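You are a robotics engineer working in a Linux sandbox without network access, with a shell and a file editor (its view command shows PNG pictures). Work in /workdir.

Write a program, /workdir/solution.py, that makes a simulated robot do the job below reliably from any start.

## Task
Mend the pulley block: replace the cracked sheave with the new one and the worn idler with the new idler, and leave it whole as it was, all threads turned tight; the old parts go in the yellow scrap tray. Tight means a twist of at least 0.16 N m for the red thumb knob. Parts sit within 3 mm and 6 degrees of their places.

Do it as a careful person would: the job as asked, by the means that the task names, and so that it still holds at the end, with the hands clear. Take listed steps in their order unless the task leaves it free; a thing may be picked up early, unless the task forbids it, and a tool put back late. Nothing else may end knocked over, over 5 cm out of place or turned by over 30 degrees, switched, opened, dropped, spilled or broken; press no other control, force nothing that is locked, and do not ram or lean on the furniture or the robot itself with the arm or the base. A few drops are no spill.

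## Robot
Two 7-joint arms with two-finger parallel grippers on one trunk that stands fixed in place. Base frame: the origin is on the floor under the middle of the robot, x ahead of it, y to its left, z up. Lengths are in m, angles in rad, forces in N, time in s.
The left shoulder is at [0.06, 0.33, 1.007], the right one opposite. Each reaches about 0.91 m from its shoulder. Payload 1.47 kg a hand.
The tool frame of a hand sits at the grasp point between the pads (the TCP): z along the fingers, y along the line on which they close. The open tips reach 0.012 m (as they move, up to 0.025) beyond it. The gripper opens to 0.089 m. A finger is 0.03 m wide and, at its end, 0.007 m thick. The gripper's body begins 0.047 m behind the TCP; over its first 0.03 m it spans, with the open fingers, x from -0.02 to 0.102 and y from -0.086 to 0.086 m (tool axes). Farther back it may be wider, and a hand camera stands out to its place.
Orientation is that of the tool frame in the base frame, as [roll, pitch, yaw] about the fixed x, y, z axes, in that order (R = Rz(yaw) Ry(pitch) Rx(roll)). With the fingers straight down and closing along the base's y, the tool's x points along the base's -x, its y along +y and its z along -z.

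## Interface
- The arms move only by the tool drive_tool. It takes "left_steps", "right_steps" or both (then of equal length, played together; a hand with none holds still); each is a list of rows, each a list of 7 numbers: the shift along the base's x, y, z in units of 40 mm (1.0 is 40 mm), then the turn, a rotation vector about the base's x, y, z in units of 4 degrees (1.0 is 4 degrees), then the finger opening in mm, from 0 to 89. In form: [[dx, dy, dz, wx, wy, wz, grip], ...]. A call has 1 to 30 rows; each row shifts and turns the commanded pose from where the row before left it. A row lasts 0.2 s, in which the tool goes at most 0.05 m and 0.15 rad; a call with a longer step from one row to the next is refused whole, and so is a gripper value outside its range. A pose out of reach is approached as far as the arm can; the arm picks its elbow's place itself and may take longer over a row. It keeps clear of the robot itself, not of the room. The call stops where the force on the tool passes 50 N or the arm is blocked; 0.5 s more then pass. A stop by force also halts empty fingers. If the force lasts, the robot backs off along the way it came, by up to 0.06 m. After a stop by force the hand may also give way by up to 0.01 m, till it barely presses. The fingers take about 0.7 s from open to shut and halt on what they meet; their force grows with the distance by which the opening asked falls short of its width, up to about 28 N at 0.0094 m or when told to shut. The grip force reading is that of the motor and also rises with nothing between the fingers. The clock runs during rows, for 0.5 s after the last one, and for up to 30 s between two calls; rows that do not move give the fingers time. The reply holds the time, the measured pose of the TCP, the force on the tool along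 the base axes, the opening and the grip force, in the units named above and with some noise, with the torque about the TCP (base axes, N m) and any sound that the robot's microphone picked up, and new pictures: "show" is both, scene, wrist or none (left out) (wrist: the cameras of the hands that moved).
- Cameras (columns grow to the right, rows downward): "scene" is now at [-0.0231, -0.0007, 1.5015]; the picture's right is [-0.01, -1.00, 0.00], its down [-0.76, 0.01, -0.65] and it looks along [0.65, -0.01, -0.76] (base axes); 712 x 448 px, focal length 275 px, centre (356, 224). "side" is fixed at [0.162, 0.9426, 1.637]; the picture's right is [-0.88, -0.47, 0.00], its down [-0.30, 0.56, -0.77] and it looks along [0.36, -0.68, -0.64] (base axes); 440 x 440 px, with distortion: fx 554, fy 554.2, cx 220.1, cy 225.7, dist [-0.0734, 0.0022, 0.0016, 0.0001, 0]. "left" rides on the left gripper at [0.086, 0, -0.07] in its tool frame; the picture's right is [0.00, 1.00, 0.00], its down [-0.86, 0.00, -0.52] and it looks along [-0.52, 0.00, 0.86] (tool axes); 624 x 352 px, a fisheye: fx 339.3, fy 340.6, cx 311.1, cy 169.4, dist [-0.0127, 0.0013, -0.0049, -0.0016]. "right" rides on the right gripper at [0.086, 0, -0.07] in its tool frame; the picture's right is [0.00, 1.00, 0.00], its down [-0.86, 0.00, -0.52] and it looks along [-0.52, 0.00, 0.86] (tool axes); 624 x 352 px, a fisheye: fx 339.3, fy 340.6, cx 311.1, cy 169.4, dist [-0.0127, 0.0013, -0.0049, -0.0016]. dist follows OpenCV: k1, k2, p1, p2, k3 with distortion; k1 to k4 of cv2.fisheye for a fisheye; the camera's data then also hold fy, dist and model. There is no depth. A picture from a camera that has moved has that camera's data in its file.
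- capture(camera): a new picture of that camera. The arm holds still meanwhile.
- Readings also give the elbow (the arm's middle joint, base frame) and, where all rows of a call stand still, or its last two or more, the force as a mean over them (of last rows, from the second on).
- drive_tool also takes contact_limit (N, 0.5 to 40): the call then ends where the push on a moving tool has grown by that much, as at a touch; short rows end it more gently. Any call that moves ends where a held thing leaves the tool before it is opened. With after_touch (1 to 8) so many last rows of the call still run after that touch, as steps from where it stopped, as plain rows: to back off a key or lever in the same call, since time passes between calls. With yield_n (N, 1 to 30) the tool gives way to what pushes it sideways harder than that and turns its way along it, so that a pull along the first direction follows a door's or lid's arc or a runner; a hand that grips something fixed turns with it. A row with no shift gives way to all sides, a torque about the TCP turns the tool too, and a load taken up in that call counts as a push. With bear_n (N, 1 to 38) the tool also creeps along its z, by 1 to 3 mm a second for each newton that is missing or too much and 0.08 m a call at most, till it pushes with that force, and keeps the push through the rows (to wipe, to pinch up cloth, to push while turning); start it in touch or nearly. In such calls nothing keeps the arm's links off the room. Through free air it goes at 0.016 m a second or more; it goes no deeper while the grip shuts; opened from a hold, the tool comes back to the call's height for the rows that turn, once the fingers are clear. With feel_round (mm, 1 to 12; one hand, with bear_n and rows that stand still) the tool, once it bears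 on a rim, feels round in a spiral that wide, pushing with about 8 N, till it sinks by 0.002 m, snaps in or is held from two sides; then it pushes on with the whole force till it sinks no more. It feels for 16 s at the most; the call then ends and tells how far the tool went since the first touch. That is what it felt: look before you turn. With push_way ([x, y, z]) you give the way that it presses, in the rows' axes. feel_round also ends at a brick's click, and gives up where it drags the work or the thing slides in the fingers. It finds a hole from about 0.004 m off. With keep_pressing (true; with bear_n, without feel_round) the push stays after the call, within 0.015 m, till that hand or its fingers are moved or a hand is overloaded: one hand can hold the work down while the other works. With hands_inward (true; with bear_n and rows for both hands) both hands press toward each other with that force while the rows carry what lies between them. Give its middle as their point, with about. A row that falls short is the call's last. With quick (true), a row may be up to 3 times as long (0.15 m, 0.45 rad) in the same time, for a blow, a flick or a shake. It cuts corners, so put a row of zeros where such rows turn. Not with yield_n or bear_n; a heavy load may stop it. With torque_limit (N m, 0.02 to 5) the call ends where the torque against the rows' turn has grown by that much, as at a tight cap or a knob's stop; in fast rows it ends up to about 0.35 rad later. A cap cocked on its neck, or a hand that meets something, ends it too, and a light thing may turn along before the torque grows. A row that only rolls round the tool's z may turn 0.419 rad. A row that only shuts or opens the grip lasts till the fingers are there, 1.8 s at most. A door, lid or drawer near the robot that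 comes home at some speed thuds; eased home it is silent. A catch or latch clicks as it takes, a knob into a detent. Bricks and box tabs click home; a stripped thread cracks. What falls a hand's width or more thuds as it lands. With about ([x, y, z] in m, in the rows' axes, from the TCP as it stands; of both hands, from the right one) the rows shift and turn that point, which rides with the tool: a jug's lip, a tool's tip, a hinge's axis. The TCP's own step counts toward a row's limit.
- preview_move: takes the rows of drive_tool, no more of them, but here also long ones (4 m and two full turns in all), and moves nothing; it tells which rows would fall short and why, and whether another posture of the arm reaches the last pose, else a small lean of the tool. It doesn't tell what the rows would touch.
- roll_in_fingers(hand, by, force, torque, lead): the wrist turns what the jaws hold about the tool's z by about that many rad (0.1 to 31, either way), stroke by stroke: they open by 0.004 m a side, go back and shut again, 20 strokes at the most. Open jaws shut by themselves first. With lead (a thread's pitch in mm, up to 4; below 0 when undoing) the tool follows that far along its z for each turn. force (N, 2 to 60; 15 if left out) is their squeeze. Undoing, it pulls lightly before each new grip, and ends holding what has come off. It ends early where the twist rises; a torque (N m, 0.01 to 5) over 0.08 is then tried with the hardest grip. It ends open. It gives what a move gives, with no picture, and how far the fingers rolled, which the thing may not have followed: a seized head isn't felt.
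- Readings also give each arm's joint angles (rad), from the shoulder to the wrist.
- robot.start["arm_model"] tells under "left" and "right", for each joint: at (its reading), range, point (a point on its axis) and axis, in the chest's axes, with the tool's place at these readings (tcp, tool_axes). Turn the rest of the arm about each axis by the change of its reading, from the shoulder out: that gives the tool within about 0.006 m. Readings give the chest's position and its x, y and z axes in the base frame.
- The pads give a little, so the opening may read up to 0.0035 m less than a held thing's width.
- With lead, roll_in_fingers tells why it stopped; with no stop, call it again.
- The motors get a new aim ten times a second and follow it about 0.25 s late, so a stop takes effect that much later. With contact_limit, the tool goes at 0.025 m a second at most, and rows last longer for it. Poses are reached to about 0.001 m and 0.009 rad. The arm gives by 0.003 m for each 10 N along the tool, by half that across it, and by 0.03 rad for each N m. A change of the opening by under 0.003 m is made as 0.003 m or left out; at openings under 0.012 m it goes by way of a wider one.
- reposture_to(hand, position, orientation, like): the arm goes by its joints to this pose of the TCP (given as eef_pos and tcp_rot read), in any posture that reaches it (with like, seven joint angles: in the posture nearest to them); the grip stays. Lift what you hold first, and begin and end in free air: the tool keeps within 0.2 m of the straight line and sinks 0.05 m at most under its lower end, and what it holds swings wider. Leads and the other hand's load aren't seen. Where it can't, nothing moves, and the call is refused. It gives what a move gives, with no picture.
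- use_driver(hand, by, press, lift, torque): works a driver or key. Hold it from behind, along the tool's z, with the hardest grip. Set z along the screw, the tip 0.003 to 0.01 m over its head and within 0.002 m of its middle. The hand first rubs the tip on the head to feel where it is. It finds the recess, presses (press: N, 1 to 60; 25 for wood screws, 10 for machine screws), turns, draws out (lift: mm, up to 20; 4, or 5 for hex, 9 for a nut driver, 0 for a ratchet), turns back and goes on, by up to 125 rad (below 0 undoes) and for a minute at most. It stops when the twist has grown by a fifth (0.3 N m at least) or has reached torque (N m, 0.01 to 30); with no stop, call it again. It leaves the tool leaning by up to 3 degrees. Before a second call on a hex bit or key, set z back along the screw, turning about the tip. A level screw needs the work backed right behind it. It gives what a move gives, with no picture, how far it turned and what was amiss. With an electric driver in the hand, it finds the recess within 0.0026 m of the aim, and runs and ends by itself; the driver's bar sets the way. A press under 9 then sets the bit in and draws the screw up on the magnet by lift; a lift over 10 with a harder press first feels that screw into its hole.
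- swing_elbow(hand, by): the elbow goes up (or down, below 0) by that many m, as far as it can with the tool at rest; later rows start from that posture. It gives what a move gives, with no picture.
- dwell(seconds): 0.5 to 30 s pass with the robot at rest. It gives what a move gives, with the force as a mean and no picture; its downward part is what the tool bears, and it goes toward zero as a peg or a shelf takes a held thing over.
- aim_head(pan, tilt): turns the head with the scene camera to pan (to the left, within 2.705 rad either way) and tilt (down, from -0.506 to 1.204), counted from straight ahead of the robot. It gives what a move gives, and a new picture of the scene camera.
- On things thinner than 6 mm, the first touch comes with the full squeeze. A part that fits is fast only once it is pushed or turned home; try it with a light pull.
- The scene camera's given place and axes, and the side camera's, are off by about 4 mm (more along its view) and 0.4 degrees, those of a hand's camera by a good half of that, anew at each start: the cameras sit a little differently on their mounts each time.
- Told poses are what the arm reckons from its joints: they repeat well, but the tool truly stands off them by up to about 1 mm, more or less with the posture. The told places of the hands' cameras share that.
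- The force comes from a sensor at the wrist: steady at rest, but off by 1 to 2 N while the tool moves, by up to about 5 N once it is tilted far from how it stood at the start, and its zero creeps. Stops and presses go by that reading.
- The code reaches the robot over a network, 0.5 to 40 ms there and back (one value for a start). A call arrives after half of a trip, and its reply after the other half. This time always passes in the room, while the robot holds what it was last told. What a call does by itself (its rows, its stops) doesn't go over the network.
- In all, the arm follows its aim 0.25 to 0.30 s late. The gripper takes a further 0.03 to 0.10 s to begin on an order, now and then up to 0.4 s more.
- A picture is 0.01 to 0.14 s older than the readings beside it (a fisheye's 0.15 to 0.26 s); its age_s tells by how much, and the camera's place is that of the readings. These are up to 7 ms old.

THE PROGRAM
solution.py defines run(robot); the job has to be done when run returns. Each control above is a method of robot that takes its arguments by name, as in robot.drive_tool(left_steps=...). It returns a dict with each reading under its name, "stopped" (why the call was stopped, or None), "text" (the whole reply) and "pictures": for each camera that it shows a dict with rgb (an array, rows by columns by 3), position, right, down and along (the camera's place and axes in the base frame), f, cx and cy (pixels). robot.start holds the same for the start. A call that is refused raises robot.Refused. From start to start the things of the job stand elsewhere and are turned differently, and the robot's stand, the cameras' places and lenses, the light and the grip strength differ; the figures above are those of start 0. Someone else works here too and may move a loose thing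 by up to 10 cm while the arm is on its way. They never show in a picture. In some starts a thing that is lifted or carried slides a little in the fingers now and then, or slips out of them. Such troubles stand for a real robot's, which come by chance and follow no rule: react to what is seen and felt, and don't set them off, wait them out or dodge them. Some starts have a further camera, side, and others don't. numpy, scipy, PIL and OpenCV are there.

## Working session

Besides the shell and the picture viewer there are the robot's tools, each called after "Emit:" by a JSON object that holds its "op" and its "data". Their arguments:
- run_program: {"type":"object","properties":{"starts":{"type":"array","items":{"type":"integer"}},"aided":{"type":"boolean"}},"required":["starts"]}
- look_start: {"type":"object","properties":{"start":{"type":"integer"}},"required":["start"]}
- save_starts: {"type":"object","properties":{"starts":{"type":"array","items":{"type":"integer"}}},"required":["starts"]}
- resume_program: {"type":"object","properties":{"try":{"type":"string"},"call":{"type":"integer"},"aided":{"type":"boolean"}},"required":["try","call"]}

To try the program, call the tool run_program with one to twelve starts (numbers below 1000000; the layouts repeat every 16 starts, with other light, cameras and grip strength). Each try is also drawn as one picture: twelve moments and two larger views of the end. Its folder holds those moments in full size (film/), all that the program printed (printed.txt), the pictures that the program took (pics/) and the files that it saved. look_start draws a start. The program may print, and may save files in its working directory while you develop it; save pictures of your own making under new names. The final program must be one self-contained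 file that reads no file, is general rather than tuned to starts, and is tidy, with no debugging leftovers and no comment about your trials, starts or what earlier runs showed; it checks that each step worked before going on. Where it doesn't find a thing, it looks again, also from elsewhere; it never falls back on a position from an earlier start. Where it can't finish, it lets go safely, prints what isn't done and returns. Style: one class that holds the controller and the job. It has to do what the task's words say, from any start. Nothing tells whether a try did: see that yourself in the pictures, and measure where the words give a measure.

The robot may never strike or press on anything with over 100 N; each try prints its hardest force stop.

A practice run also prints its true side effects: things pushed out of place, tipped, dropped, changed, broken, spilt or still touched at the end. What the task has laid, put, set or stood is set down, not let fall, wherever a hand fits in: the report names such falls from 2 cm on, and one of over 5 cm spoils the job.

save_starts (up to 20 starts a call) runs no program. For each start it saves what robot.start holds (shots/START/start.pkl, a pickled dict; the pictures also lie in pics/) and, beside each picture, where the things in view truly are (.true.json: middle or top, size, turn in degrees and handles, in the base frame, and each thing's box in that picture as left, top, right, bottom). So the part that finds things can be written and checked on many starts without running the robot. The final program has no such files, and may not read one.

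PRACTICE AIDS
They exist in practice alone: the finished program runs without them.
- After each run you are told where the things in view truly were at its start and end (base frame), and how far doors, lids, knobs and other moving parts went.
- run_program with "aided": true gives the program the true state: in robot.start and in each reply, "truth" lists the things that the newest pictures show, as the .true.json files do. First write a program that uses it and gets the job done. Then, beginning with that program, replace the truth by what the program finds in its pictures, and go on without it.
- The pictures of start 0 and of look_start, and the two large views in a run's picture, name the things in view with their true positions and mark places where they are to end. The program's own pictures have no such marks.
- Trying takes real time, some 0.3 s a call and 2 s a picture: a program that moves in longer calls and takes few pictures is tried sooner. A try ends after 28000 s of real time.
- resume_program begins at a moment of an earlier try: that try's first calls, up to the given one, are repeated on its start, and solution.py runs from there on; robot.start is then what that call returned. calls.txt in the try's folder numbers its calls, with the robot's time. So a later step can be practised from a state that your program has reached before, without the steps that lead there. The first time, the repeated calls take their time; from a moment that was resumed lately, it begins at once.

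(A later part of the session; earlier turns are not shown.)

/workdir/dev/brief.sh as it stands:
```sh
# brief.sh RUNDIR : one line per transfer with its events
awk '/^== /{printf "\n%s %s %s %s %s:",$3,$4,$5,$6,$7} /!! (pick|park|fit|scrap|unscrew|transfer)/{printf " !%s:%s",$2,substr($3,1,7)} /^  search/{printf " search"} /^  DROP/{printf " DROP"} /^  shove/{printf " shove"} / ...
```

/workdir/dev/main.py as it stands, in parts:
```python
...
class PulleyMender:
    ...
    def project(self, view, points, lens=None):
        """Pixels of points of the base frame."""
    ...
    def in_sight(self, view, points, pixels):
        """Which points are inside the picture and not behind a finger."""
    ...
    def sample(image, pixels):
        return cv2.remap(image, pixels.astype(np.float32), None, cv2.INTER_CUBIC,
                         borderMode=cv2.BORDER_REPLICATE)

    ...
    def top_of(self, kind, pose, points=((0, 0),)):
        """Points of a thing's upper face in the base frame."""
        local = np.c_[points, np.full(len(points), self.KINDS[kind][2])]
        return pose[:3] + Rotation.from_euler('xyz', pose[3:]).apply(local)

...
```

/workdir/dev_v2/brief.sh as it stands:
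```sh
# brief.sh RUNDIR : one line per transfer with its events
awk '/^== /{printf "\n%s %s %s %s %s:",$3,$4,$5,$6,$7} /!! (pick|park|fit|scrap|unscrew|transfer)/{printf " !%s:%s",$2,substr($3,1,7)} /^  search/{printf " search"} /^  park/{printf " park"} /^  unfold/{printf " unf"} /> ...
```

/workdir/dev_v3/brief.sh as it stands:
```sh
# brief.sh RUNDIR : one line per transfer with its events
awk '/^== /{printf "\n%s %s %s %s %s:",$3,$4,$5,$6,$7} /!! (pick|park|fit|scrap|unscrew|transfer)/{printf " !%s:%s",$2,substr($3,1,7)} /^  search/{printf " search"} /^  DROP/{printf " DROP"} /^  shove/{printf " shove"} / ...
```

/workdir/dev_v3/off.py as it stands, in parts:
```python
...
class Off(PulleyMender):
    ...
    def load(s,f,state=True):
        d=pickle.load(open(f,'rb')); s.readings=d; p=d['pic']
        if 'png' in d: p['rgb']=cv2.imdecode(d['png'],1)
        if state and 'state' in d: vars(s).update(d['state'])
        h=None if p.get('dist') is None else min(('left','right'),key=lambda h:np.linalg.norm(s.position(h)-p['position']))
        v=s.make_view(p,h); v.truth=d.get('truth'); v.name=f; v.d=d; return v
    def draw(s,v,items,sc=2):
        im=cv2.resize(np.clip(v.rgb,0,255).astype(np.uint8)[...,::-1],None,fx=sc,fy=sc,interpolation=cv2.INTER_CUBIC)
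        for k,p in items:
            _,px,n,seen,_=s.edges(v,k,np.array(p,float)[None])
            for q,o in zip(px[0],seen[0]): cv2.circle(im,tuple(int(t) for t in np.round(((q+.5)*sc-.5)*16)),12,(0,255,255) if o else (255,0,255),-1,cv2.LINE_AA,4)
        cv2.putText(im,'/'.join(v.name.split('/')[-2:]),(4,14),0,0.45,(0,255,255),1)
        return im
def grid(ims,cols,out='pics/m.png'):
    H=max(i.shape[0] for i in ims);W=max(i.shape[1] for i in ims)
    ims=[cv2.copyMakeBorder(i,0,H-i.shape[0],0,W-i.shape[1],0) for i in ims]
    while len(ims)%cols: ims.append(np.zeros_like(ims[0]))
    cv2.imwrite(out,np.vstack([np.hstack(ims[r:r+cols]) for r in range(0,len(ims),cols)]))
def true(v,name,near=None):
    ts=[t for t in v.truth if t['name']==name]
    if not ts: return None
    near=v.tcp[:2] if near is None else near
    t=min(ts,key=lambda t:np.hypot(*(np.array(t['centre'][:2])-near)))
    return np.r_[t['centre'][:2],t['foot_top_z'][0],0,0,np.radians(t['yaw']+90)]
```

Emit:
{"op": "run_program", "data": {"starts": [22,23,24,27,28,29,30,31], "aided": true}}

```text
start 22: the program ran to its end; ended at 1140 s after 732 calls; force stops 0; side effects: none; picture: runs/022_start22/film.png
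truly, at the start (base frame, m): brass spacer middle [0.67, 0.167, 0.82], turned -90.0 degrees; new sheave middle [0.628, 0.481, 0.778], turned 136.0 degrees; brass spacer middle [0.67, 0.073, 0.791], turned -90.0 degrees; brass spacer middle [0.67, 0.073, 0.82], turned -90.0 degrees; new idler middle [0.641, 0.297, 0.781], turned 124.0 degrees; cable keeper middle [0.67, 0.12, 0.806], turned -90.0 degrees; cover bar middle [0.67, 0.12, 0.83], turned -90.0 degrees; red thumb knob middle [0.67, 0.167, 0.845], turned -90.0 degrees; red thumb knob middle [0.67, 0.073, 0.845], turned -90.0 degrees; cracked sheave middle [0.67, 0.167, 0.806], turned -90.0 degrees; worn idler middle [0.67, 0.073, 0.806], turned -90.0 degrees; scrap top [0.66, -0.14, 0.776], turned -90.0 degrees; pulley bracket middle [0.67, 0.12, 0.809], turned -90.0 degrees; yellow scrap tray middle [0.66, -0.14, 0.784], turned -90.0 degrees
truly, at the end (base frame, m): brass spacer middle [0.669, 0.167, 0.82], turned -92.0 degrees; new sheave middle [0.669, 0.167, 0.806], turned 115.0 degrees; brass spacer middle [0.669, 0.073, 0.791], turned -90.0 degrees; brass spacer middle [0.669, 0.073, 0.82], turned -158.0 degrees; new idler middle [0.669, 0.073, 0.806], turned 123.0 degrees; cable keeper middle [0.669, 0.12, 0.806], turned -90.0 degrees; cover bar middle [0.67, 0.12, 0.83], turned 90.0 degrees; red thumb knob middle [0.669, 0.167, 0.845], turned 176.0 degrees; red thumb knob middle [0.669, 0.073, 0.845], turned 70.0 degrees; cracked sheave middle [0.66, -0.107, 0.785], turned -109.0 degrees; worn idler middle [0.658, -0.172, 0.785], turned -80.0 degrees; scrap top [0.66, -0.14, 0.776], turned -90.0 degrees
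truly, parts that move: check scale tare button slides from 0 (shut) to 2 (open) mm: -0 at the start, -0 to -0 on the way, -0 at the end
The pulley block is mended.

start 23: the program ran to its end; ended at 923 s after 600 calls; force stops 0; side effects: pb worn1 was dropped, not set down; picture: runs/022_start23/film.png
truly, at the start (base frame, m): new sheave middle [0.609, 0.351, 0.781], turned -168.0 degrees; new idler middle [0.744, 0.37, 0.781], turned 27.0 degrees; cable keeper middle [0.67, 0.12, 0.806], turned -90.0 degrees; cover bar middle [0.67, 0.12, 0.83], turned -90.0 degrees; red thumb knob middle [0.67, 0.167, 0.845], turned -90.0 degrees; red thumb knob middle [0.67, 0.073, 0.845], turned -90.0 degrees; cracked sheave middle [0.67, 0.167, 0.806], turned -90.0 degrees; worn idler middle [0.67, 0.073, 0.806], turned -90.0 degrees; scrap top [0.66, -0.14, 0.776], turned -90.0 degrees; yellow scrap tray middle [0.66, -0.14, 0.784], turned -90.0 degrees; pulley bracket middle [0.67, 0.12, 0.809], turned -90.0 degrees; pulley board middle [0.7, 0.12, 0.766], turned -90.0 degrees
truly, at the end (base frame, m): new sheave middle [0.669, 0.167, 0.806], turned -28.0 degrees; new idler middle [0.669, 0.073, 0.806], turned -174.0 degrees; cable keeper middle [0.669, 0.12, 0.806], turned -90.0 degrees; cover bar middle [0.67, 0.12, 0.83], turned -91.0 degrees; red thumb knob middle [0.669, 0.167, 0.845], turned 32.0 degrees; red thumb knob middle [0.669, 0.073, 0.845], turned 137.0 degrees; cracked sheave middle [0.661, -0.108, 0.785], turned -84.0 degrees; worn idler middle [0.656, -0.171, 0.785], turned -81.0 degrees; scrap top [0.66, -0.14, 0.776], turned -90.0 degrees
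truly, parts that move: check scale tare button slides from 0 (shut) to 2 (open) mm: -0 at the start, -0 to -0 on the way, -0 at the end
The pulley block is mended.

start 24: the program ran to its end; ended at 559 s after 368 calls; force stops 0; side effects: pb sheave1 on the floor; picture: runs/022_start24/film.png
truly, at the start (base frame, m): brass spacer middle [0.67, 0.017, 0.791], turned -90.0 degrees; brass spacer middle [0.67, 0.017, 0.82], turned -90.0 degrees; new sheave middle [0.681, 0.156, 0.781], turned -174.0 degrees; brass spacer middle [0.67, -0.077, 0.791], turned -90.0 degrees; brass spacer middle [0.67, -0.077, 0.82], turned -90.0 degrees; new idler middle [0.573, 0.204, 0.781], turned -40.0 degrees; cable keeper middle [0.67, -0.03, 0.806], turned -90.0 degrees; cover bar middle [0.67, -0.03, 0.83], turned -90.0 degrees; red thumb knob middle [0.67, 0.017, 0.845], turned -90.0 degrees; red thumb knob middle [0.67, -0.077, 0.845], turned -90.0 degrees; cracked sheave middle [0.67, 0.017, 0.806], turned -90.0 degrees; worn idler middle [0.67, -0.077, 0.806], turned -90.0 degrees; scrap top [0.66, -0.29, 0.776], turned -90.0 degrees; yellow scrap tray middle [0.66, -0.29, 0.784], turned -90.0 degrees; pulley bracket middle [0.67, -0.03, 0.809], turned -90.0 degrees; pulley board middle [0.7, -0.03, 0.766], turned -90.0 degrees
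truly, at the end (base frame, m): brass spacer middle [0.67, 0.017, 0.791], turned -90.0 degrees; brass spacer middle [0.716, 0.227, 0.777], turned -84.0 degrees; new sheave middle [0.681, 0.156, 0.781], turned -174.0 degrees; brass spacer middle [0.67, -0.077, 0.791], turned -90.0 degrees; brass spacer middle [0.577, -0.084, 0.777], turned -61.0 degrees; new idler middle [0.415, 0.236, 0.009], turned -29.0 degrees; cable keeper middle [0.67, -0.03, 0.806], turned -90.0 degrees; cover bar middle [0.726, -0.175, 0.776], turned -180.0 degrees; red thumb knob middle [0.606, 0.127, 0.782], turned 58.0 degrees; red thumb knob middle [0.612, -0.175, 0.782], turned 13.0 degrees; cracked sheave middle [0.66, -0.321, 0.785], turned -103.0 degrees; worn idler middle [0.657, -0.26, 0.785], turned -80.0 degrees; scrap top [0.66, -0.29, 0.776], turned -90.0 degrees
Stopped: the new idler is not to be found. Not done: knob, knob, bar, spacer, spacer, new sheave, new idler.

start 27: the program ran to its end; ended at 1181 s after 841 calls; force stops 0; side effects: pb worn0 was dropped, not set down; picture: runs/022_start27/film.png
truly, at the start (base frame, m): new sheave middle [0.735, 0.287, 0.781], turned -102.0 degrees; new idler middle [0.643, 0.387, 0.781], turned 97.0 degrees; cable keeper middle [0.67, 0.07, 0.806], turned -90.0 degrees; cover bar middle [0.67, 0.07, 0.83], turned -90.0 degrees; red thumb knob middle [0.67, 0.117, 0.845], turned -90.0 degrees; red thumb knob middle [0.67, 0.023, 0.845], turned -90.0 degrees; cracked sheave middle [0.67, 0.117, 0.806], turned -90.0 degrees; worn idler middle [0.67, 0.023, 0.806], turned -90.0 degrees; scrap top [0.66, -0.19, 0.776], turned -90.0 degrees; yellow scrap tray middle [0.66, -0.19, 0.784], turned -90.0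 degrees; pulley bracket middle [0.67, 0.07, 0.809], turned -90.0 degrees; pulley board middle [0.7, 0.07, 0.766], turned -90.0 degrees
truly, at the end (base frame, m): new sheave middle [0.666, 0.115, 0.806], turned -154.0 degrees; new idler middle [0.668, 0.021, 0.806], turned -102.0 degrees; cable keeper middle [0.667, 0.068, 0.806], turned -89.0 degrees; cover bar middle [0.666, 0.069, 0.83], turned -89.0 degrees; red thumb knob middle [0.666, 0.115, 0.845], turned 69.0 degrees; red thumb knob middle [0.668, 0.021, 0.845], turned -2.0 degrees; cracked sheave middle [0.648, -0.155, 0.785], turned -70.0 degrees; worn idler middle [0.65, -0.221, 0.785], turned -81.0 degrees; scrap top [0.66, -0.19, 0.776], turned -90.0 degrees
truly, parts that move: check scale tare button slides from 0 (shut) to 2 (open) mm: -0 at the start, -0 to -0 on the way, -0 at the end
The pulley block is mended.

start 28: the program ran to its end; ended at 1217 s after 747 calls; force stops 0; side effects: none; picture: runs/022_start28/film.png
truly, at the start (base frame, m): brass spacer middle [0.57, 0.017, 0.82], turned -90.0 degrees; new sheave middle [0.589, 0.135, 0.781], turned -101.0 degrees; brass spacer middle [0.57, -0.077, 0.791], turned -90.0 degrees; brass spacer middle [0.57, -0.077, 0.82], turned -90.0 degrees; new idler middle [0.492, 0.244, 0.781], turned -111.0 degrees; cable keeper middle [0.57, -0.03, 0.806], turned -90.0 degrees; cover bar middle [0.57, -0.03, 0.83], turned -90.0 degrees; red thumb knob middle [0.57, 0.017, 0.845], turned -90.0 degrees; red thumb knob middle [0.57, -0.077, 0.845], turned -90.0 degrees; cracked sheave middle [0.57, 0.017, 0.806], turned -90.0 degrees; worn idler middle [0.57, -0.077, 0.806], turned -90.0 degrees; scrap top [0.56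, -0.29, 0.776], turned -90.0 degrees; yellow scrap tray middle [0.56, -0.29, 0.784], turned -90.0 degrees; pulley bracket middle [0.57, -0.03, 0.809], turned -90.0 degrees; pulley board middle [0.6, -0.03, 0.766], turned -90.0 degrees
truly, at the end (base frame, m): brass spacer middle [0.57, 0.017, 0.82], turned -97.0 degrees; new sheave middle [0.57, 0.017, 0.806], turned -174.0 degrees; brass spacer middle [0.57, -0.077, 0.791], turned -90.0 degrees; brass spacer middle [0.57, -0.077, 0.82], turned 142.0 degrees; new idler middle [0.57, -0.077, 0.806], turned 49.0 degrees; cable keeper middle [0.569, -0.03, 0.806], turned -89.0 degrees; cover bar middle [0.57, -0.03, 0.83], turned 89.0 degrees; red thumb knob middle [0.57, 0.017, 0.845], turned -74.0 degrees; red thumb knob middle [0.57, -0.077, 0.845], turned -101.0 degrees; cracked sheave middle [0.56, -0.319, 0.785], turned 24.0 degrees; worn idler middle [0.558, -0.26, 0.785], turned -80.0 degrees; scrap top [0.56, -0.29, 0.776], turned -90.0 degrees; yellow scrap tray middle [0.56, -0.29, 0.784], turned -90.0 degrees
The pulley block is mended.

start 29: the program ran to its end; ended at 1022 s after 552 calls; force stops 0; side effects: none; picture: runs/022_start29/film.png
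truly, at the start (base frame, m): brass spacer middle [0.57, 0.017, 0.82], turned -90.0 degrees; new sheave middle [0.658, 0.141, 0.781], turned 14.0 degrees; brass spacer middle [0.57, -0.077, 0.791], turned -90.0 degrees; new idler middle [0.577, 0.248, 0.781], turned 87.0 degrees; cable keeper middle [0.57, -0.03, 0.806], turned -90.0 degrees; cover bar middle [0.57, -0.03, 0.83], turned -90.0 degrees; red thumb knob middle [0.57, 0.017, 0.845], turned -90.0 degrees; red thumb knob middle [0.57, -0.077, 0.845], turned -90.0 degrees; cracked sheave middle [0.57, 0.017, 0.806], turned -90.0 degrees; worn idler middle [0.57, -0.077, 0.806], turned -90.0 degrees; scrap top [0.56, -0.29, 0.776], turned -90.0 degrees; yellow scrap tray middle [0.56, -0.29, 0.784], turned -90.0 degrees; pulley bracket middle [0.57, -0.03, 0.809], turned -90.0 degrees; pulley board middle [0.6, -0.03, 0.766], turned -90.0 degrees
truly, at the end (base frame, m): brass spacer middle [0.5, 0.12, 0.777], turned -100.0 degrees; new sheave middle [0.658, 0.141, 0.781], turned 14.0 degrees; brass spacer middle [0.57, -0.077, 0.791], turned -90.0 degrees; brass spacer middle [0.611, -0.17, 0.777], turned -107.0 degrees; new idler middle [0.577, 0.248, 0.781], turned 87.0 degrees; cable keeper middle [0.57, -0.03, 0.806], turned -86.0 degrees; cover bar middle [0.686, -0.22, 0.776], turned -89.0 degrees; red thumb knob middle [0.57, 0.13, 0.782], turned 32.0 degrees; red thumb knob middle [0.679, -0.079, 0.782], turned 2.0 degrees; cracked sheave middle [0.541, -0.037, 0.814], turned -58.0 degrees; worn idler middle [0.558, -0.261, 0.785], turned -70.0 degrees; scrap top [0.56, -0.29, 0.776], turned -90.0 degrees; yellow scrap tray middle [0.56, -0.29, 0.784], turned -90.0 degrees
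truly, parts that move: check scale tare button slides from 0 (shut) to 2 (open) mm: -0 at the start, -0 to -0 on the way, -0 at the end
Stopped: the old sheave cannot be gripped. Not done: knob, knob, bar, spacer, spacer, old sheave, new sheave, new idler.

start 30: the program ran to its end; ended at 946 s after 674 calls; force stops 0; side effects: none; picture: runs/022_start30/film.png
truly, at the start (base frame, m): brass spacer middle [0.57, 0.167, 0.82], turned -90.0 degrees; new sheave middle [0.586, 0.378, 0.781], turned -17.0 degrees; brass spacer middle [0.57, 0.073, 0.791], turned -90.0 degrees; brass spacer middle [0.57, 0.073, 0.82], turned -90.0 degrees; new idler middle [0.617, 0.281, 0.781], turned 19.0 degrees; cable keeper middle [0.57, 0.12, 0.806], turned -90.0 degrees; cover bar middle [0.57, 0.12, 0.83], turned -90.0 degrees; red thumb knob middle [0.57, 0.167, 0.845], turned -90.0 degrees; red thumb knob middle [0.57, 0.073, 0.845], turned -90.0 degrees; cracked sheave middle [0.57, 0.167, 0.806], turned -90.0 degrees; worn idler middle [0.57, 0.073, 0.806], turned -90.0 degrees; scrap top [0.56, -0.14, 0.776], turned -90.0 degrees; yellow scrap tray middle [0.56, -0.14, 0.784], turned -90.0 degrees; pulley bracket middle [0.57, 0.12, 0.809], turned -90.0 degrees; pulley board middle [0.6, 0.12, 0.766], turned -90.0 degrees
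truly, at the end (base frame, m): brass spacer middle [0.57, 0.167, 0.82], turned -91.0 degrees; new sheave middle [0.57, 0.167, 0.806], turned 33.0 degrees; brass spacer middle [0.57, 0.073, 0.791], turned -90.0 degrees; brass spacer middle [0.57, 0.073, 0.82], turned -43.0 degrees; new idler middle [0.57, 0.074, 0.806], turned -47.0 degrees; cable keeper middle [0.57, 0.12, 0.806], turned -90.0 degrees; cover bar middle [0.57, 0.12, 0.83], turned -90.0 degrees; red thumb knob middle [0.57, 0.167, 0.845], turned -37.0 degrees; red thumb knob middle [0.57, 0.073, 0.845], turned 64.0 degrees; cracked sheave middle [0.561, -0.171, 0.785], turned -70.0 degrees; worn idler middle [0.56, -0.11, 0.785], turned -70.0 degrees; scrap top [0.56, -0.14, 0.776], turned -90.0 degrees
The pulley block is mended.

start 31: the program ran to its end; ended at 833 s after 559 calls; force stops 0; side effects: none; picture: runs/022_start31/film.png
truly, at the start (base frame, m): brass spacer middle [0.52, 0.017, 0.791], turned -90.0 degrees; brass spacer middle [0.52, 0.017, 0.82], turned -90.0 degrees; new sheave middle [0.543, 0.244, 0.781], turned 36.0 degrees; brass spacer middle [0.52, -0.077, 0.791], turned -90.0 degrees; brass spacer middle [0.52, -0.077, 0.82], turned -90.0 degrees; new idler middle [0.424, -0.044, 0.781], turned 98.0 degrees; cable keeper middle [0.52, -0.03, 0.806], turned -90.0 degrees; cover bar middle [0.52, -0.03, 0.83], turned -90.0 degrees; red thumb knob middle [0.52, 0.017, 0.845], turned -90.0 degrees; red thumb knob middle [0.52, -0.077, 0.845], turned -90.0 degrees; cracked sheave middle [0.52, 0.017, 0.806], turned -90.0 degrees; worn idler middle [0.52, -0.077, 0.806], turned -90.0 degrees; scrap top [0.51, -0.29, 0.776], turned -90.0 degrees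; pulley bracket middle [0.52, -0.03, 0.809], turned -90.0 degrees; pulley board middle [0.55, -0.03, 0.766], turned -90.0 degrees; yellow scrap tray middle [0.51, -0.29, 0.784], turned -90.0 degrees
truly, at the end (base frame, m): brass spacer middle [0.52, 0.017, 0.791], turned -90.0 degrees; brass spacer middle [0.52, 0.018, 0.82], turned -91.0 degrees; new sheave middle [0.52, 0.018, 0.806], turned 16.0 degrees; brass spacer middle [0.52, -0.077, 0.791], turned -90.0 degrees; brass spacer middle [0.52, -0.077, 0.82], turned -131.0 degrees; new idler middle [0.52, -0.076, 0.806], turned -122.0 degrees; cable keeper middle [0.52, -0.03, 0.806], turned -90.0 degrees; cover bar middle [0.52, -0.03, 0.83], turned -90.0 degrees; red thumb knob middle [0.52, 0.017, 0.845], turned 141.0 degrees; red thumb knob middle [0.52, -0.077, 0.845], turned -97.0 degrees; cracked sheave middle [0.51, -0.318, 0.785], turned -90.0 degrees; worn idler middle [0.508, -0.259, 0.785], turned -70.0 degrees; scrap top [0.51, -0.29, 0.776], turned -90.0 degrees; yellow scrap tray middle [0.51, -0.29, 0.784], turned -90.0 degrees
The pulley block is mended.
```

```bash
cd /workdir; for s in 22 23 24 27 28 29 30 31; do echo "--- $s"; sh dev/brief.sh 022_start$s | grep -E 'DROP|!|shove|-F|\.\.\.\.' | cut -c1-330; done
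```

```text
--- 22
knob board t75  : park DROP !park:Slipped !unscrew:Slipped search park search park search park
bar pin t635  : !fit:Slipped search search shove search shove search shove search shove search shove search shove search DROP !pick:Slipped search
--- 23
bar board t318  : park DROP !park:Slipped search shove search shove search park
old idler tray t457 : search unf DROP !scrap:Slipped search
old sheave tray t495 : unf DROP !scrap:Slipped search unf
knob pin t680  : DROP !pick:Slipped search..
--- 24
bar board t292  : park DROP !park:Slipped search
old sheave tray t397 : DROP !scrap:Slipped search
new idler pin t444 : unf DROP !fit:Slipped search unf unf unf unf unf !transfer:Unfinis
--- 27
bar board t294  : park !park:Slipped search
spacer board t321  : park DROP !park:Slipped search
old sheave tray t393 : DROP !scrap:Slipped search
new sheave pin t452 : DROP !fit:Slipped search park search.............
spacer pin t630  : DROP !pick:Slipped search
bar pin t668  : DROP !fit:Slipped close_in-F search search shove search shove search
knob pin t941  : search park search.................... start_knob-F..
--- 28
bar board t299  : park DROP !park:Slipped search search shove search park
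old sheave tray t527 : DROP !scrap:Slipped search search search search search search park search
new sheave pin t783 : DROP !fit:Slipped search DROP !fit:Slipped close_in-F search..
knob pin t1080  : search unf....
--- 29
bar board t302  : !pick:Slipped park DROP !park:Slipped search
old sheave tray t412 : DROP !scrap:Slipped search search search search search search search search search search !pick:Unfinis search search search search search search search search search search !pick:Unfinis search search search search search search search search search search !pick:Unfinis !transfer:Unfinis
--- 30
bar board t284  : park DROP !park:Slipped search
new idler pin t423 : unf DROP !fit:Slipped search DROP !fit:Slipped search
new sheave pin t495 : DROP !fit:Slipped search DROP !pick:Slipped search DROP !fit:Slipped
knob pin t652  : search DROP !pick:Slipped search..
knob pin t787  : DROP !fit:Slipped park DROP !park:Slipped !unscrew:Slipped search..
--- 31
knob pin t559  : unf DROP !fit:Slipped search..
```

```bash
cd /workdir && awk '/== transfer old sheave tray/,0' runs/022_start29/log.txt | grep -v '^    #[0-9]* t' | cut -c1-170 | head -60; cat dev/see.py dev/state.py
```

```text
== transfer old sheave tray t412
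  pick old sheave tray t412
  > plan_pick right lean 0.0 yaw -100 open 0.07100000000000001 cost 0.62 direct True
    #275 look right pick
  > follow_plate plate at [570.1 -30.1 772.2] rpy[0.  0.  0.2] ERR [ 0.1 -0.1  0.2] tyaw 0.0 tilt 0 score 0.85
  > close_in True
  lift_off right old sheave t420
  scrap old sheave t424
  DROP old sheave
  !! carry Slipped()
  !! scrap Slipped()
  recover old sheave tray t426
  search old sheave right t428
    #286 look right search
  > locate old sheave at [ 617.3 -246.6  800.8] rpy[91.3  0.1 88.6] ERR [  76.3 -209.6   20.8] tyaw 32.0 tilt 56 score 0.72
    #289 look right examine
  > examine old sheave at [ 651.5 -256.7  802.8] rpy[ 88.    0.  -91.8] ERR [ 110.5 -219.7   22.8] tyaw 32.0 tilt 56 sure True
  pick old sheave tray t438
  > plan_pick right lean 0.0 yaw -40 open 0.081 cost 15.57 direct False
    #292 look right pick
  > locate knob at [679.5 -78.7 772.2] rpy[   0.     0.  2215.5] ERR [0.5 0.3 0.2] tyaw 92.0 tilt 0 score 0.85
  > locate bar at [ 686.5 -219.9  772.2] rpy[0.  0.  1.6] ERR [0.5 0.1 0.2] tyaw 1.0 tilt 0 score 0.96
  > locate old sheave at [ 593.4 -233.6  801.5] rpy[ 93.4  -0.3 181.2] ERR [  52.4 -196.6   21.5] tyaw 32.0 tilt 56 score 0.70
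  search old sheave right t444
    #295 look right search
  > locate old sheave at [ 588.1 -233.1  801.6] rpy[ 86.5  -0.  179.5] ERR [  47.1 -196.1   21.6] tyaw 32.0 tilt 56 score 0.72
    #298 look right examine
  > examine old sheave at [ 597.5 -233.8  826.6] rpy[ 86.7  15.2 179.5] ERR [  56.5 -196.8   46.6] tyaw 32.0 tilt 56 sure True
  > plan_pick right lean 0.0 yaw -90 open 0.081 cost 8.26 direct False
    #301 look right pick
  > locate bar at [ 686.5 -219.5  772.2] rpy[0.  0.  1.5] ERR [0.5 0.5 0.2] tyaw 1.0 tilt 0 score 0.97
  > locate spacer at [ 611.  -170.3  772.2] rpy[  0.    0.  -10.1] ERR [-0.  -0.3  0.2] tyaw -17.0 tilt 0 score 0.93
  > locate old sheave None
  search old sheave right t462
    #304 look right search
  > locate old sheave at [ 591.1 -233.1  801.9] rpy[ 86.3   0.1 179.9] ERR [  50.1 -196.1   21.9] tyaw 32.0 tilt 56 score 0.71
    #307 look right examine
  > examine old sheave at [ 598.9 -234.   826.5] rpy[ 86.3  20.1 179.9] ERR [  57.9 -197.    46.5] tyaw 32.0 tilt 56 sure True
  > plan_pick right lean 0.0 yaw -90 open 0.081 cost 8.38 direct False
    #310 look right pick
  > locate bar at [ 686.1 -219.7  772.2] rpy[0.  0.  1.5] ERR [0.1 0.3 0.2] tyaw 1.0 tilt 0 score 0.97
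  > locate spacer at [ 610.8 -170.8  772.2] rpy[  0.    0.  -10.1] ERR [-0.2 -0.8  0.2] tyaw -17.0 tilt 0 score 0.92
  > locate old sheave None
  search old sheave right t482
    #313 look right search
  > locate old sheave at [ 590.1 -233.3  801.6] rpy[ 86.2   0.5 179.8] ERR [  49.1 -196.3   21.6] tyaw 32.0 tilt 56 score 0.70
    #316 look right examine
  > examine old sheave at [ 594.5 -231.9  800.9] rpy[ 89.7  -0.1 180.9] ERR [  53.5 -194.9   20.9] tyaw 32.0 tilt 56 sure True
  > plan_pick right lean 0.2 yaw -90 open 0.081 cost 11.06 direct False
    #319 look right pick
  > locate spacer at [ 610.9 -170.7  772.2] rpy[  0.    0.  -10.1] ERR [-0.1 -0.7  0.2] tyaw -17.0 tilt 0 score 0.90
  > locate old sheave None
  search old sheave right t500
    #321 look right search
  > locate old sheave at [ 590.8 -233.3  801.5] rpy[ 86.9   0.1 179.7] ERR [  49.8 -196.3   21.5] tyaw 32.0 tilt 56 score 0.73
    #324 look right examine
  > examine old sheave at [ 596.1 -233.8  824.7] rpy[ 87.   18.7 179.7] ERR [  55.1 -196.8   44.7] tyaw 32.0 tilt 56 sure True
  > plan_pick right lean 0.0 yaw -90 open 0.081 cost 8.30 direct False
    #327 look right pick
  > locate bar at [ 686.2 -219.7  772.2] rpy[0.  0.  1.6] ERR [0.2 0.3 0.2] tyaw 1.0 tilt 0 score 0.97
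# see.py run cols scale call... : snapshots with the program's beliefs drawn
from off import *
import sys
m=Off(); ims=[]
for c in sys.argv[4:]:
    run,c=c.split(':') if ':' in c else (sys.argv[1],c)
    v=m.load(f'runs/{run}/snap_{int(c):04d}.pkl'); items=[]
    if m.held: items=[(m.held.part.kind,m.pose_of(m.held.part))]
    ims.append(m.draw(v,items,float(sys.argv[3])))
    if m.held and v.truth:
        print(c,[(t['name'],t['centre'],t['tilt'],t['foot_top_z']) for t in v.truth if np.linalg.norm(np.array(t.get('centre',0))-items[0][1][:3])<0.025],items[0][1][:3]*1e3)
grid(ims,int(sys.argv[2]))
from off import *
import sys
m=Off(); fs=sorted(glob.glob(f'runs/{sys.argv[1]}/snap_*.pkl')); f=fs[-1] if len(sys.argv)<3 else f'runs/{sys.argv[1]}/snap_{int(sys.argv[2]):04d}.pkl'
m.load(f); print(f,'plate',m.plate[:3]*1e3,'board',m.board[:3]*1e3)
for p in m.parts: print(p.kind,p.where,p.sure,p.pose[:3]*1e3,np.degrees(p.pose[3:]))
```

```bash
cd /workdir && awk '/== transfer old sheave tray/,/== transfer new idler/' runs/022_start28/log.txt | grep -v '^    #' | grep -v 'locate [^o]' | cut -c1-160 | head -56
```

```text
== transfer old sheave tray t527
  pick old sheave tray t527
  > plan_pick right lean 0.0 yaw -110 open 0.07100000000000001 cost 0.62 direct True
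  > follow_plate plate at [570.  -31.  771.5] rpy[ 0.   0.  -0.2] ERR [-0.  -1.  -0.5] tyaw 0.0 tilt 0 score 0.88
  > close_in True
  lift_off right old sheave t536
  scrap old sheave t540
  DROP old sheave
  !! carry Slipped()
  !! scrap Slipped()
  recover old sheave tray t545
  search old sheave right t546
  > locate old sheave None
  > locate old sheave None
  > locate old sheave at [ 599.4 -347.9  799.9] rpy[88.5  0.   0.4] ERR [ 73.4 -41.9  30.9] tyaw 68.0 tilt 90 score 0.55
  > examine old sheave at [ 589.5 -365.3  803.2] rpy[92.5 -2.2 -0.1] ERR [ 63.5 -59.3  34.2] tyaw 68.0 tilt 90 sure True
  pick old sheave tray t570
  > plan_pick right lean 0.2 yaw -280 open 0.081 cost 11.10 direct False
  > locate old sheave at [ 558.4 -266.6  800.4] rpy[ 89.    0.9 188.1] ERR [32.4 39.4 31.4] tyaw 68.0 tilt 90 score 0.55
  search old sheave right t575
  > locate old sheave at [ 617.3 -320.4  802. ] rpy[90.2 -0.  89.9] ERR [ 91.3 -14.4  33. ] tyaw 68.0 tilt 90 score 0.73
  > examine old sheave at [ 653.1 -301.9  802. ] rpy[ 87.6  -8.2 -91.6] ERR [127.1   4.1  33. ] tyaw 68.0 tilt 90 sure True
  > plan_pick right lean 0.2 yaw -40 open 0.081 cost 15.93 direct False
  > plan_pick right lean 0.2 yaw -40 open 0.081 cost 15.66 direct False
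  > locate old sheave None
  search old sheave right t600
  > locate old sheave None
  > locate old sheave at [ 635.5 -256.8  800.3] rpy[ 90.2  -0.  -89.5] ERR [109.5  49.2  31.3] tyaw 68.0 tilt 90 score 0.77
  > examine old sheave at [ 635.2 -252.6  802.1] rpy[ 89.6  -0.8 -93.1] ERR [109.2  53.4  33.1] tyaw 68.0 tilt 90 sure True
  > plan_pick right lean 0.1 yaw -30 open 0.081 cost 12.93 direct False
  > locate old sheave at [ 585.6 -233.3  801.5] rpy[ 89.   -0.  179.9] ERR [59.6 72.7 32.5] tyaw 68.0 tilt 90 score 0.73
  search old sheave right t627
  > locate old sheave at [ 594.4 -234.1  800.7] rpy[ 87.1   0.1 179.3] ERR [68.4 71.9 31.7] tyaw 68.0 tilt 90 score 0.72
  > examine old sheave at [ 585.5 -216.4  800.4] rpy[ 90.5   0.1 179.6] ERR [59.5 89.6 31.4] tyaw 68.0 tilt 90 sure True
  > plan_pick right lean 0.4 yaw -90 open 0.081 cost 10.51 direct False
  > locate old sheave None
  search old sheave right t649
  > locate old sheave at [ 587.7 -215.5  800.6] rpy[88.6  0.2 -0.7] ERR [61.7 90.5 31.6] tyaw 68.0 tilt 90 score 0.70
  > examine old sheave at [ 577.  -197.9  799.6] rpy[85.5  1.3  0.2] ERR [ 51.  108.1  30.6] tyaw 68.0 tilt 90 sure True
  > plan_pick right lean 0.1 yaw -270 open 0.081 cost 8.97 direct False
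  > locate old sheave None
  search old sheave right t669
  > locate old sheave at [ 520.2 -315.7  802.4] rpy[ 88.4  -1.2 157.1] ERR [-5.8 -9.7 33.4] tyaw 68.0 tilt 90 score 0.70
  > examine old sheave at [ 522.3 -314.3  805.5] rpy[ 89.7  21.2 157.1] ERR [-3.7 -8.3 36.5] tyaw 68.0 tilt 90 sure True
  > plan_pick right lean 0.0 yaw -110 open 0.081 cost 8.42 direct False
  > locate old sheave at [ 522.1 -314.5  805.5] rpy[ 89.7  21.2 157.1] ERR [-3.9 -8.5 36.5] tyaw 68.0 tilt 90 score 0.76
  > locate old sheave at [ 522.7 -314.3  805.5] rpy[ 89.7  21.2 157.1] ERR [-3.3 -8.3 36.5] tyaw 68.0 tilt 90 score 0.78
  > close_in True
  > measure_grip old sheave at [ 526.7 -306.2  791.5] rpy[  0.    0.  157.1] ERR [-0.3 -0.2 22.5] tyaw 69.0 tilt 90 score 0.16 off [-1.4 -0.  26.7]
  lift_off right old sheave t697
  park old sheave t699
  > measure_slide old sheave at [672.5  -9.7 869. ] rpy[  0.    0.  106.9] ERR [ 2.5  0.3 12. ] tyaw 29.0 tilt 136 score 0.21 off [-13.6   0.   29.5]
  > carry [101.7  21.3] turn 0 yaw -160 lean 0.8
  release loose t710
  > set_down True
  pick old sheave tray t715
```

```bash
cd /workdir && cat > dev/t16.py <<'E'
from off import *
import sys
m=Off(); ims=[]
for run,c in (('022_start29',286),('022_start29',295),('022_start29',275)):
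    v=m.load(f'runs/{run}/snap_{c:04d}.pkl'); ims.append(m.draw(v,[],1.0))
fs=sorted(glob.glob('runs/022_start28/snap_*.pkl'))
k=0
for f in fs:
    d=pickle.load(open(f,'rb'))
    if 545<d['time']<575 and k<3:
        v=m.load(f); ims.append(m.draw(v,[],1.0)); k+=1
grid(ims,2)
E
cd dev && python3 - <<'E'
import os,sys
os.chdir('/workdir'); sys.path.insert(0,'dev')
exec(open('dev/t16.py').read())
E
```

```text
(no output)
```

View /workdir/pics/m.png

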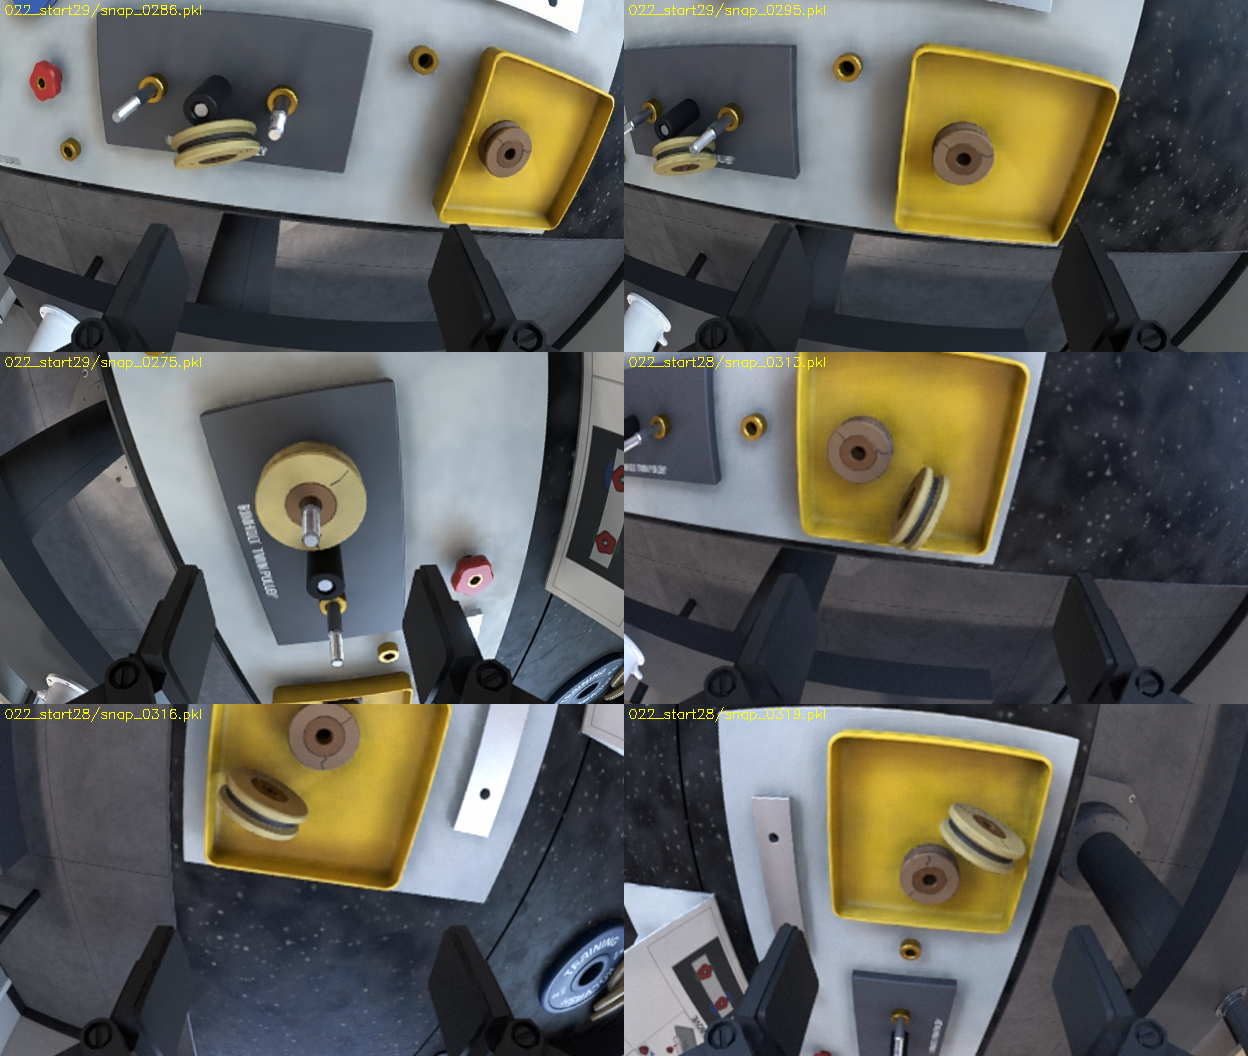

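```bash
cd /workdir && cat > dev/t17.py <<'E'
from off import *
m=Off()
for run in sorted(glob.glob('runs/01[36]_*')+glob.glob('runs/02[012]_*')):
    acc={}
    for f in sorted(glob.glob(run+'/snap_*.pkl'))[12:60:2]:
        v=m.load(f)
        if not v.hand or not v.truth: continue
        bar=true(v,'cover bar')
        for k,n in (('old sheave','cracked sheave'),('old idler','worn idler'),('tray','yellow scrap tray')):
            ts=[t for t in v.truth if t['name']==n]
            if not ts or ts[0]['tilt']>3: continue
            p=true(v,n)
            if k!='tray' and any(q.where=='pin' and q.kind=='bar' for q in m.parts): continue
            if k=='tray': p[2]-=0.021
            a=m.KINDS[k][0]; t=np.arange(24)*np.pi/12
            pts=m.top_of(k,p,(0.78)*a*np.c_[np.cos(t),np.sin(t)]); px=m.project(v,pts)
            if m.in_sight(v,pts,px).mean()<0.95: continue
            h,s,val=cv2.split(cv2.cvtColor(np.clip(m.sample(v.rgb,px[None]),0,255),cv2.COLOR_RGB2HSV))
            acc.setdefault(k,[]).append((np.median(h),np.median(s)))
    print(run[5:],' | '.join(f"{k[-6:]} h{np.min(a,0)[0]:.0f}-{np.max(a,0)[0]:.0f} s{np.min(a,0)[1]:.2f}-{np.max(a,0)[1]:.2f}" for k,a in sorted(acc.items())))
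E
cd dev && cat > run.sh <<'E'
# run.sh script args : run an offline script from /workdir
cd /workdir; python3 dev/"$@"
E
sh run.sh t17.py
```

```text
013_start0  idler h22-29 s0.29-0.38 | sheave h46-49 s0.31-0.35 | tray h44-44 s0.73-0.73
013_start1  idler h24-29 s0.21-0.40 | sheave h44-55 s0.23-0.43 | tray h45-49 s0.64-0.76
013_start15  idler h25-32 s0.10-0.31 | sheave h54-57 s0.27-0.29 | tray h48-50 s0.50-0.75
013_start2  idler h12-24 s0.19-0.44 | sheave h36-39 s0.31-0.42 | tray h46-52 s0.47-0.61
013_start4  idler h28-32 s0.10-0.33 | sheave h51-64 s0.22-0.36 | tray h49-51 s0.63-0.72
013_start5  idler h21-24 s0.29-0.50 | sheave h39-41 s0.30-0.45 | tray h41-43 s0.71-0.76
016_start10  idler h24-27 s0.13-0.33 | sheave h46-59 s0.20-0.32 | tray h45-49 s0.35-0.73
016_start11  idler h23-151 s0.12-0.33 | sheave h43-45 s0.33-0.36
016_start12  idler h23-25 s0.28-0.42 | sheave h40-44 s0.31-0.40 | tray h44-44 s0.39-0.76
016_start13  idler h26-29 s0.29-0.36 | sheave h46-47 s0.32-0.38 | tray h45-48 s0.57-0.72
016_start14  idler h25-30 s0.30-0.32 | sheave h48-48 s0.38-0.38
016_start4  idler h29-32 s0.10-0.33 | sheave h50-64 s0.23-0.37 | tray h50-50 s0.24-0.72
016_start7  idler h23-29 s0.37-0.56 | sheave h35-45 s0.38-0.56 | tray h56-59 s0.46-0.72
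016_start8 
016_start9  idler h23-28 s0.22-0.36 | sheave h47-53 s0.24-0.32 | tray h45-47 s0.35-0.72
020_start16  idler h27-30 s0.08-0.30 | sheave h52-64 s0.20-0.32 | tray h48-49 s0.63-0.70
020_start17  idler h27-31 s0.30-0.36 | sheave h44-47 s0.32-0.41 | tray h45-45 s0.64-0.64
020_start18  idler h27-29 s0.23-0.31 | sheave h47-54 s0.23-0.34 | tray h49-50 s0.61-0.73
020_start19  idler h25-27 s0.32-0.41 | sheave h42-43 s0.38-0.44 | tray h45-45 s0.72-0.75
020_start22  idler h24-28 s0.19-0.26 | sheave h49-50 s0.30-0.34 | tray h44-44 s0.38-0.38
020_start23  idler h24-28 s0.26-0.36 | sheave h46-50 s0.33-0.38 | tray h44-47 s0.68-0.75
020_start24  idler h28-29 s0.24-0.29 | sheave h40-53 s0.29-0.38
020_start27  idler h28-33 s0.24-0.30 | sheave h48-51 s0.32-0.35 | tray h49-49 s0.66-0.66
021_start20  idler h19-329 s0.08-0.26 | sheave h44-64 s0.10-0.31 | tray h43-46 s0.20-0.53
021_start21  idler h26-30 s0.22-0.34 | sheave h50-54 s0.25-0.31 | tray h47-48 s0.35-0.69
021_start22  idler h25-30 s0.19-0.31 | sheave h50-55 s0.28-0.33 | tray h43-50 s0.44-0.71
021_start23  idler h26-29 s0.27-0.37 | sheave h45-48 s0.33-0.38 | tray h47-47 s0.73-0.75
021_start24  idler h29-29 s0.25-0.30 | sheave h51-56 s0.26-0.32
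021_start25  idler h27-46 s0.22-0.39 | sheave h44-49 s0.32-0.43 | tray h46-47 s0.69-0.73
021_start26  idler h24-28 s0.23-0.35 | sheave h45-52 s0.26-0.33 | tray h45-46 s0.62-0.73
021_start27  idler h20-32 s0.11-0.33 | sheave h51-60 s0.22-0.37 | tray h49-49 s0.69-0.69
022_start22  idler h27-29 s0.18-0.32 | sheave h50-54 s0.30-0.33 | tray h43-50 s0.39-0.71
022_start23  idler h28-34 s0.32-0.35 | sheave h44-52 s0.29-0.37 | tray h47-47 s0.74-0.74
022_start24  idler h26-30 s0.17-0.29 | sheave h40-57 s0.22-0.38 | tray h49-50 s0.58-0.70
022_start27  idler h28-31 s0.24-0.31 | sheave h50-52 s0.28-0.37 | tray h48-48 s0.70-0.70
022_start28  idler h21-25 s0.26-0.31 | sheave h43-44 s0.24-0.35 | tray h41-46 s0.40-0.70
022_start29  idler h26-29 s0.30-0.35 | sheave h46-49 s0.26-0.38 | tray h46-47 s0.67-0.72
022_start30  idler h25-30 s0.13-0.33 | sheave h46-51 s0.30-0.38 | tray h43-44 s0.62-0.63
022_start31  idler h33-45 s0.07-0.28 | sheave h57-76 s0.21-0.28 | tray h53-54 s0.62-0.72
```

```bash
cd /workdir && awk '/== transfer bar pin/,/== transfer knob pin/' runs/022_start22/log.txt | grep -E 'examine bar|plan_shove|con=7|con=3|!!|plan_pick' | sed 's/np.float64//g' | cut -c1-150 | head -40; for f in runs/022_start22/snap_*.pkl; do :; done; awk '/== transfer bar pin/,/== transfer knob pin/' runs/022_start22/log.txt | grep 'look left examine' | head
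```

```text
  > plan_pick left lean 0.0 yaw 180 open 0.047 cost 1.02 direct True
  !! carry Slipped()
  !! fit Slipped()
  > examine bar at [701.2 330.7 765.7] rpy[-1.5  4.8 16.7] ERR [-9.8 98.7 -6.3] tyaw 269.0 tilt 31 sure True
  > plan_pick left lean 0.0 yaw 107 open 0.057 cost 7.51 direct False
  > examine bar at [710.2 230.7 780.5] rpy[-0.2 27.4 88.6] ERR [-0.8 -1.3  8.5] tyaw 269.0 tilt 31 sure True
  > plan_pick None
  > plan_shove {'cost': (14.933498209293948), 'hand': 'left', 'lean': 0.2, 'yaw': (1.5707963267948908), 'start': array([0.6, 0.2, 0.8]), 'shift': arra
    #473 t733 l n18 d[  0.    0.  -89.2] w0 g0 con=3.0 -> [607.5 240.2 809.6] F [-0.4  0.1  0. ] Tz 0.02 W0.0 J [ 0.5  0.5 -0.5 -1.9] 
    #474 t737 l n15 d[71.  -1.7  0. ] w0 g0 con=7.0 -> [678.2 238.  809.7] F [-0.3  0.   0. ] Tz 0.03 W0.0 J [ 0.4  0.7 -0.5 -1.8] 
  > examine bar at [745.9 238.5 772.1] rpy[ 0.   0.  89.5] ERR [-0.1  0.5  0.1] tyaw 270.0 tilt 0 sure True
  > plan_pick None
  > plan_shove {'cost': (15.956785507013699), 'hand': 'left', 'lean': 0.4, 'yaw': (3.1415926535897856), 'start': array([0.8, 0.2, 0.8]), 'shift': arra
    #484 t760 l n20 d[  0.   0. -97.] w0 g0 con=3.0 -> [838.9 238.  801.8] F [-0.6  0.1 -0.2] Tz 0.02 W0.0 J [ 0.5  1.2 -0.7 -0.2] 
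    #485 t764 l n15 d[-71.    0.6   0. ] w0 g0 con=7.0 -> [769.3 238.4 803.2] F [1.9 0.1 2.1] Tz 0.03 W0.0 J [ 0.7  1.  -0.7 -0.3] 
  > examine bar at [681.  238.5 772.1] rpy[ 0.   0.  90.4] ERR [-0.   0.5  0.1] tyaw -90.0 tilt 0 sure True
  > plan_pick None
  > plan_shove {'cost': (12.061635030512047), 'hand': 'left', 'lean': 0.2, 'yaw': (2.094395102393189), 'start': array([0.8, 0.2, 0.8]), 'shift': array
    #495 t781 l n20 d[  0.    0.  -98.3] w0 g0 con=3.0 -> [781.1 242.9 801.7] F [-0.4  0.   0. ] Tz 0.04 W0.0 J [ 0.3  1.1 -0.5 -1.2] 
    #496 t783 l n9 d[-41.   -0.3   0. ] w0 g0 con=7.0 -> [739.6 243.4 801.6] F [-0.6 -0.2 -0.1] Tz 0.03 W0.0 J [ 0.4  0.9 -0.5 -1.3] 
  > examine bar at [647.1 239.  772.1] rpy[ 0.   0.  91.7] ERR [0.1 1.  0.1] tyaw -88.0 tilt 0 sure True
  > plan_pick None
  > plan_shove {'cost': (9.762577075578838), 'hand': 'left', 'lean': 0.0, 'yaw': (4.712388980384681), 'start': array([0.5, 0.2, 0.8]), 'shift': array(
    #505 t799 l n21 d[   0.     0.  -100.2] w0 g0 con=3.0 -> [544.6 236.  799.5] F [-0.5 -0.2  0.2] Tz 0.01 W0.0 J [ 1.3  0.7 -1.2  1.2] 
    #506 t802 l n9 d[41.   1.3  0. ] w0 g0 con=7.0 -> [586.3 237.8 799.2] F [-0.7  0.  -0.1] Tz 0.01 W0.0 J [ 1.1  0.8 -1.1  1.2] 
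  > examine bar at [674.7 238.8 772.1] rpy[ 0.   0.  90.4] ERR [-0.3  0.8  0.1] tyaw -90.0 tilt 0 sure True
  > plan_pick None
  > plan_shove {'cost': (12.006898044437822), 'hand': 'left', 'lean': 0.2, 'yaw': (1.9198621771937563), 'start': array([0.8, 0.2, 0.8]), 'shift': arra
    #517 t825 l n20 d[  0.    0.  -98.4] w0 g0 con=3.0 -> [775.9 243.8 801.2] F [-0.5  0.   0.1] Tz 0.03 W0.0 J [ 0.3  1.1 -0.5 -1.4] 
    #518 t827 l n9 d[-41.   -0.3   0. ] w0 g0 con=7.0 -> [734.7 244.4 802.2] F [-0.1  0.1 -0.1] Tz 0.02 W0.0 J [ 0.4  0.9 -0.5 -1.5] 
  > examine bar at [643.4 238.9 772.1] rpy[ 0.  0. 92.] ERR [0.4 0.9 0.1] tyaw -88.0 tilt 0 sure True
  > plan_pick None
  > plan_shove {'cost': (8.23783641706233), 'hand': 'left', 'lean': 0.0, 'yaw': (4.712388980384681), 'start': array([0.5, 0.2, 0.8]), 'shift': array([
    #528 t846 l n20 d[   0.    0. -100.] w0 g0 con=3.0 -> [540.2 236.  799.4] F [-0.4  0.   0. ] Tz 0.0 W0.0 J [ 1.3  0.8 -1.2  1.1] 
    #529 t852 l n27 d[130.9   4.7   0. ] w0 g0 con=7.0 -> [670.1 241.  799.8] F [-1.4 -0.1  0.7] Tz 0.0 W0.0 J [ 0.9  1.  -1.   1.2] 
  > examine bar at [758.4 239.1 772.1] rpy[ 0.   0.  89.6] ERR [-0.6  0.1  0.1] tyaw 270.0 tilt 0 sure True
  > plan_pick left lean 0.1 yaw 180 open 0.047 cost 1.98 direct True
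  > plan_pick left lean 0.1 yaw 180 open 0.047 cost 1.91 direct True
  !! lift_off Slipped()
  !! pick Slipped()
    #458 look left examine
    #470 look left examine
    #481 look left examine
    #492 look left examine
    #503 look left examine
    #514 look left examine
    #525 look left examine
    #537 look left examine
    #556 look left examine
```

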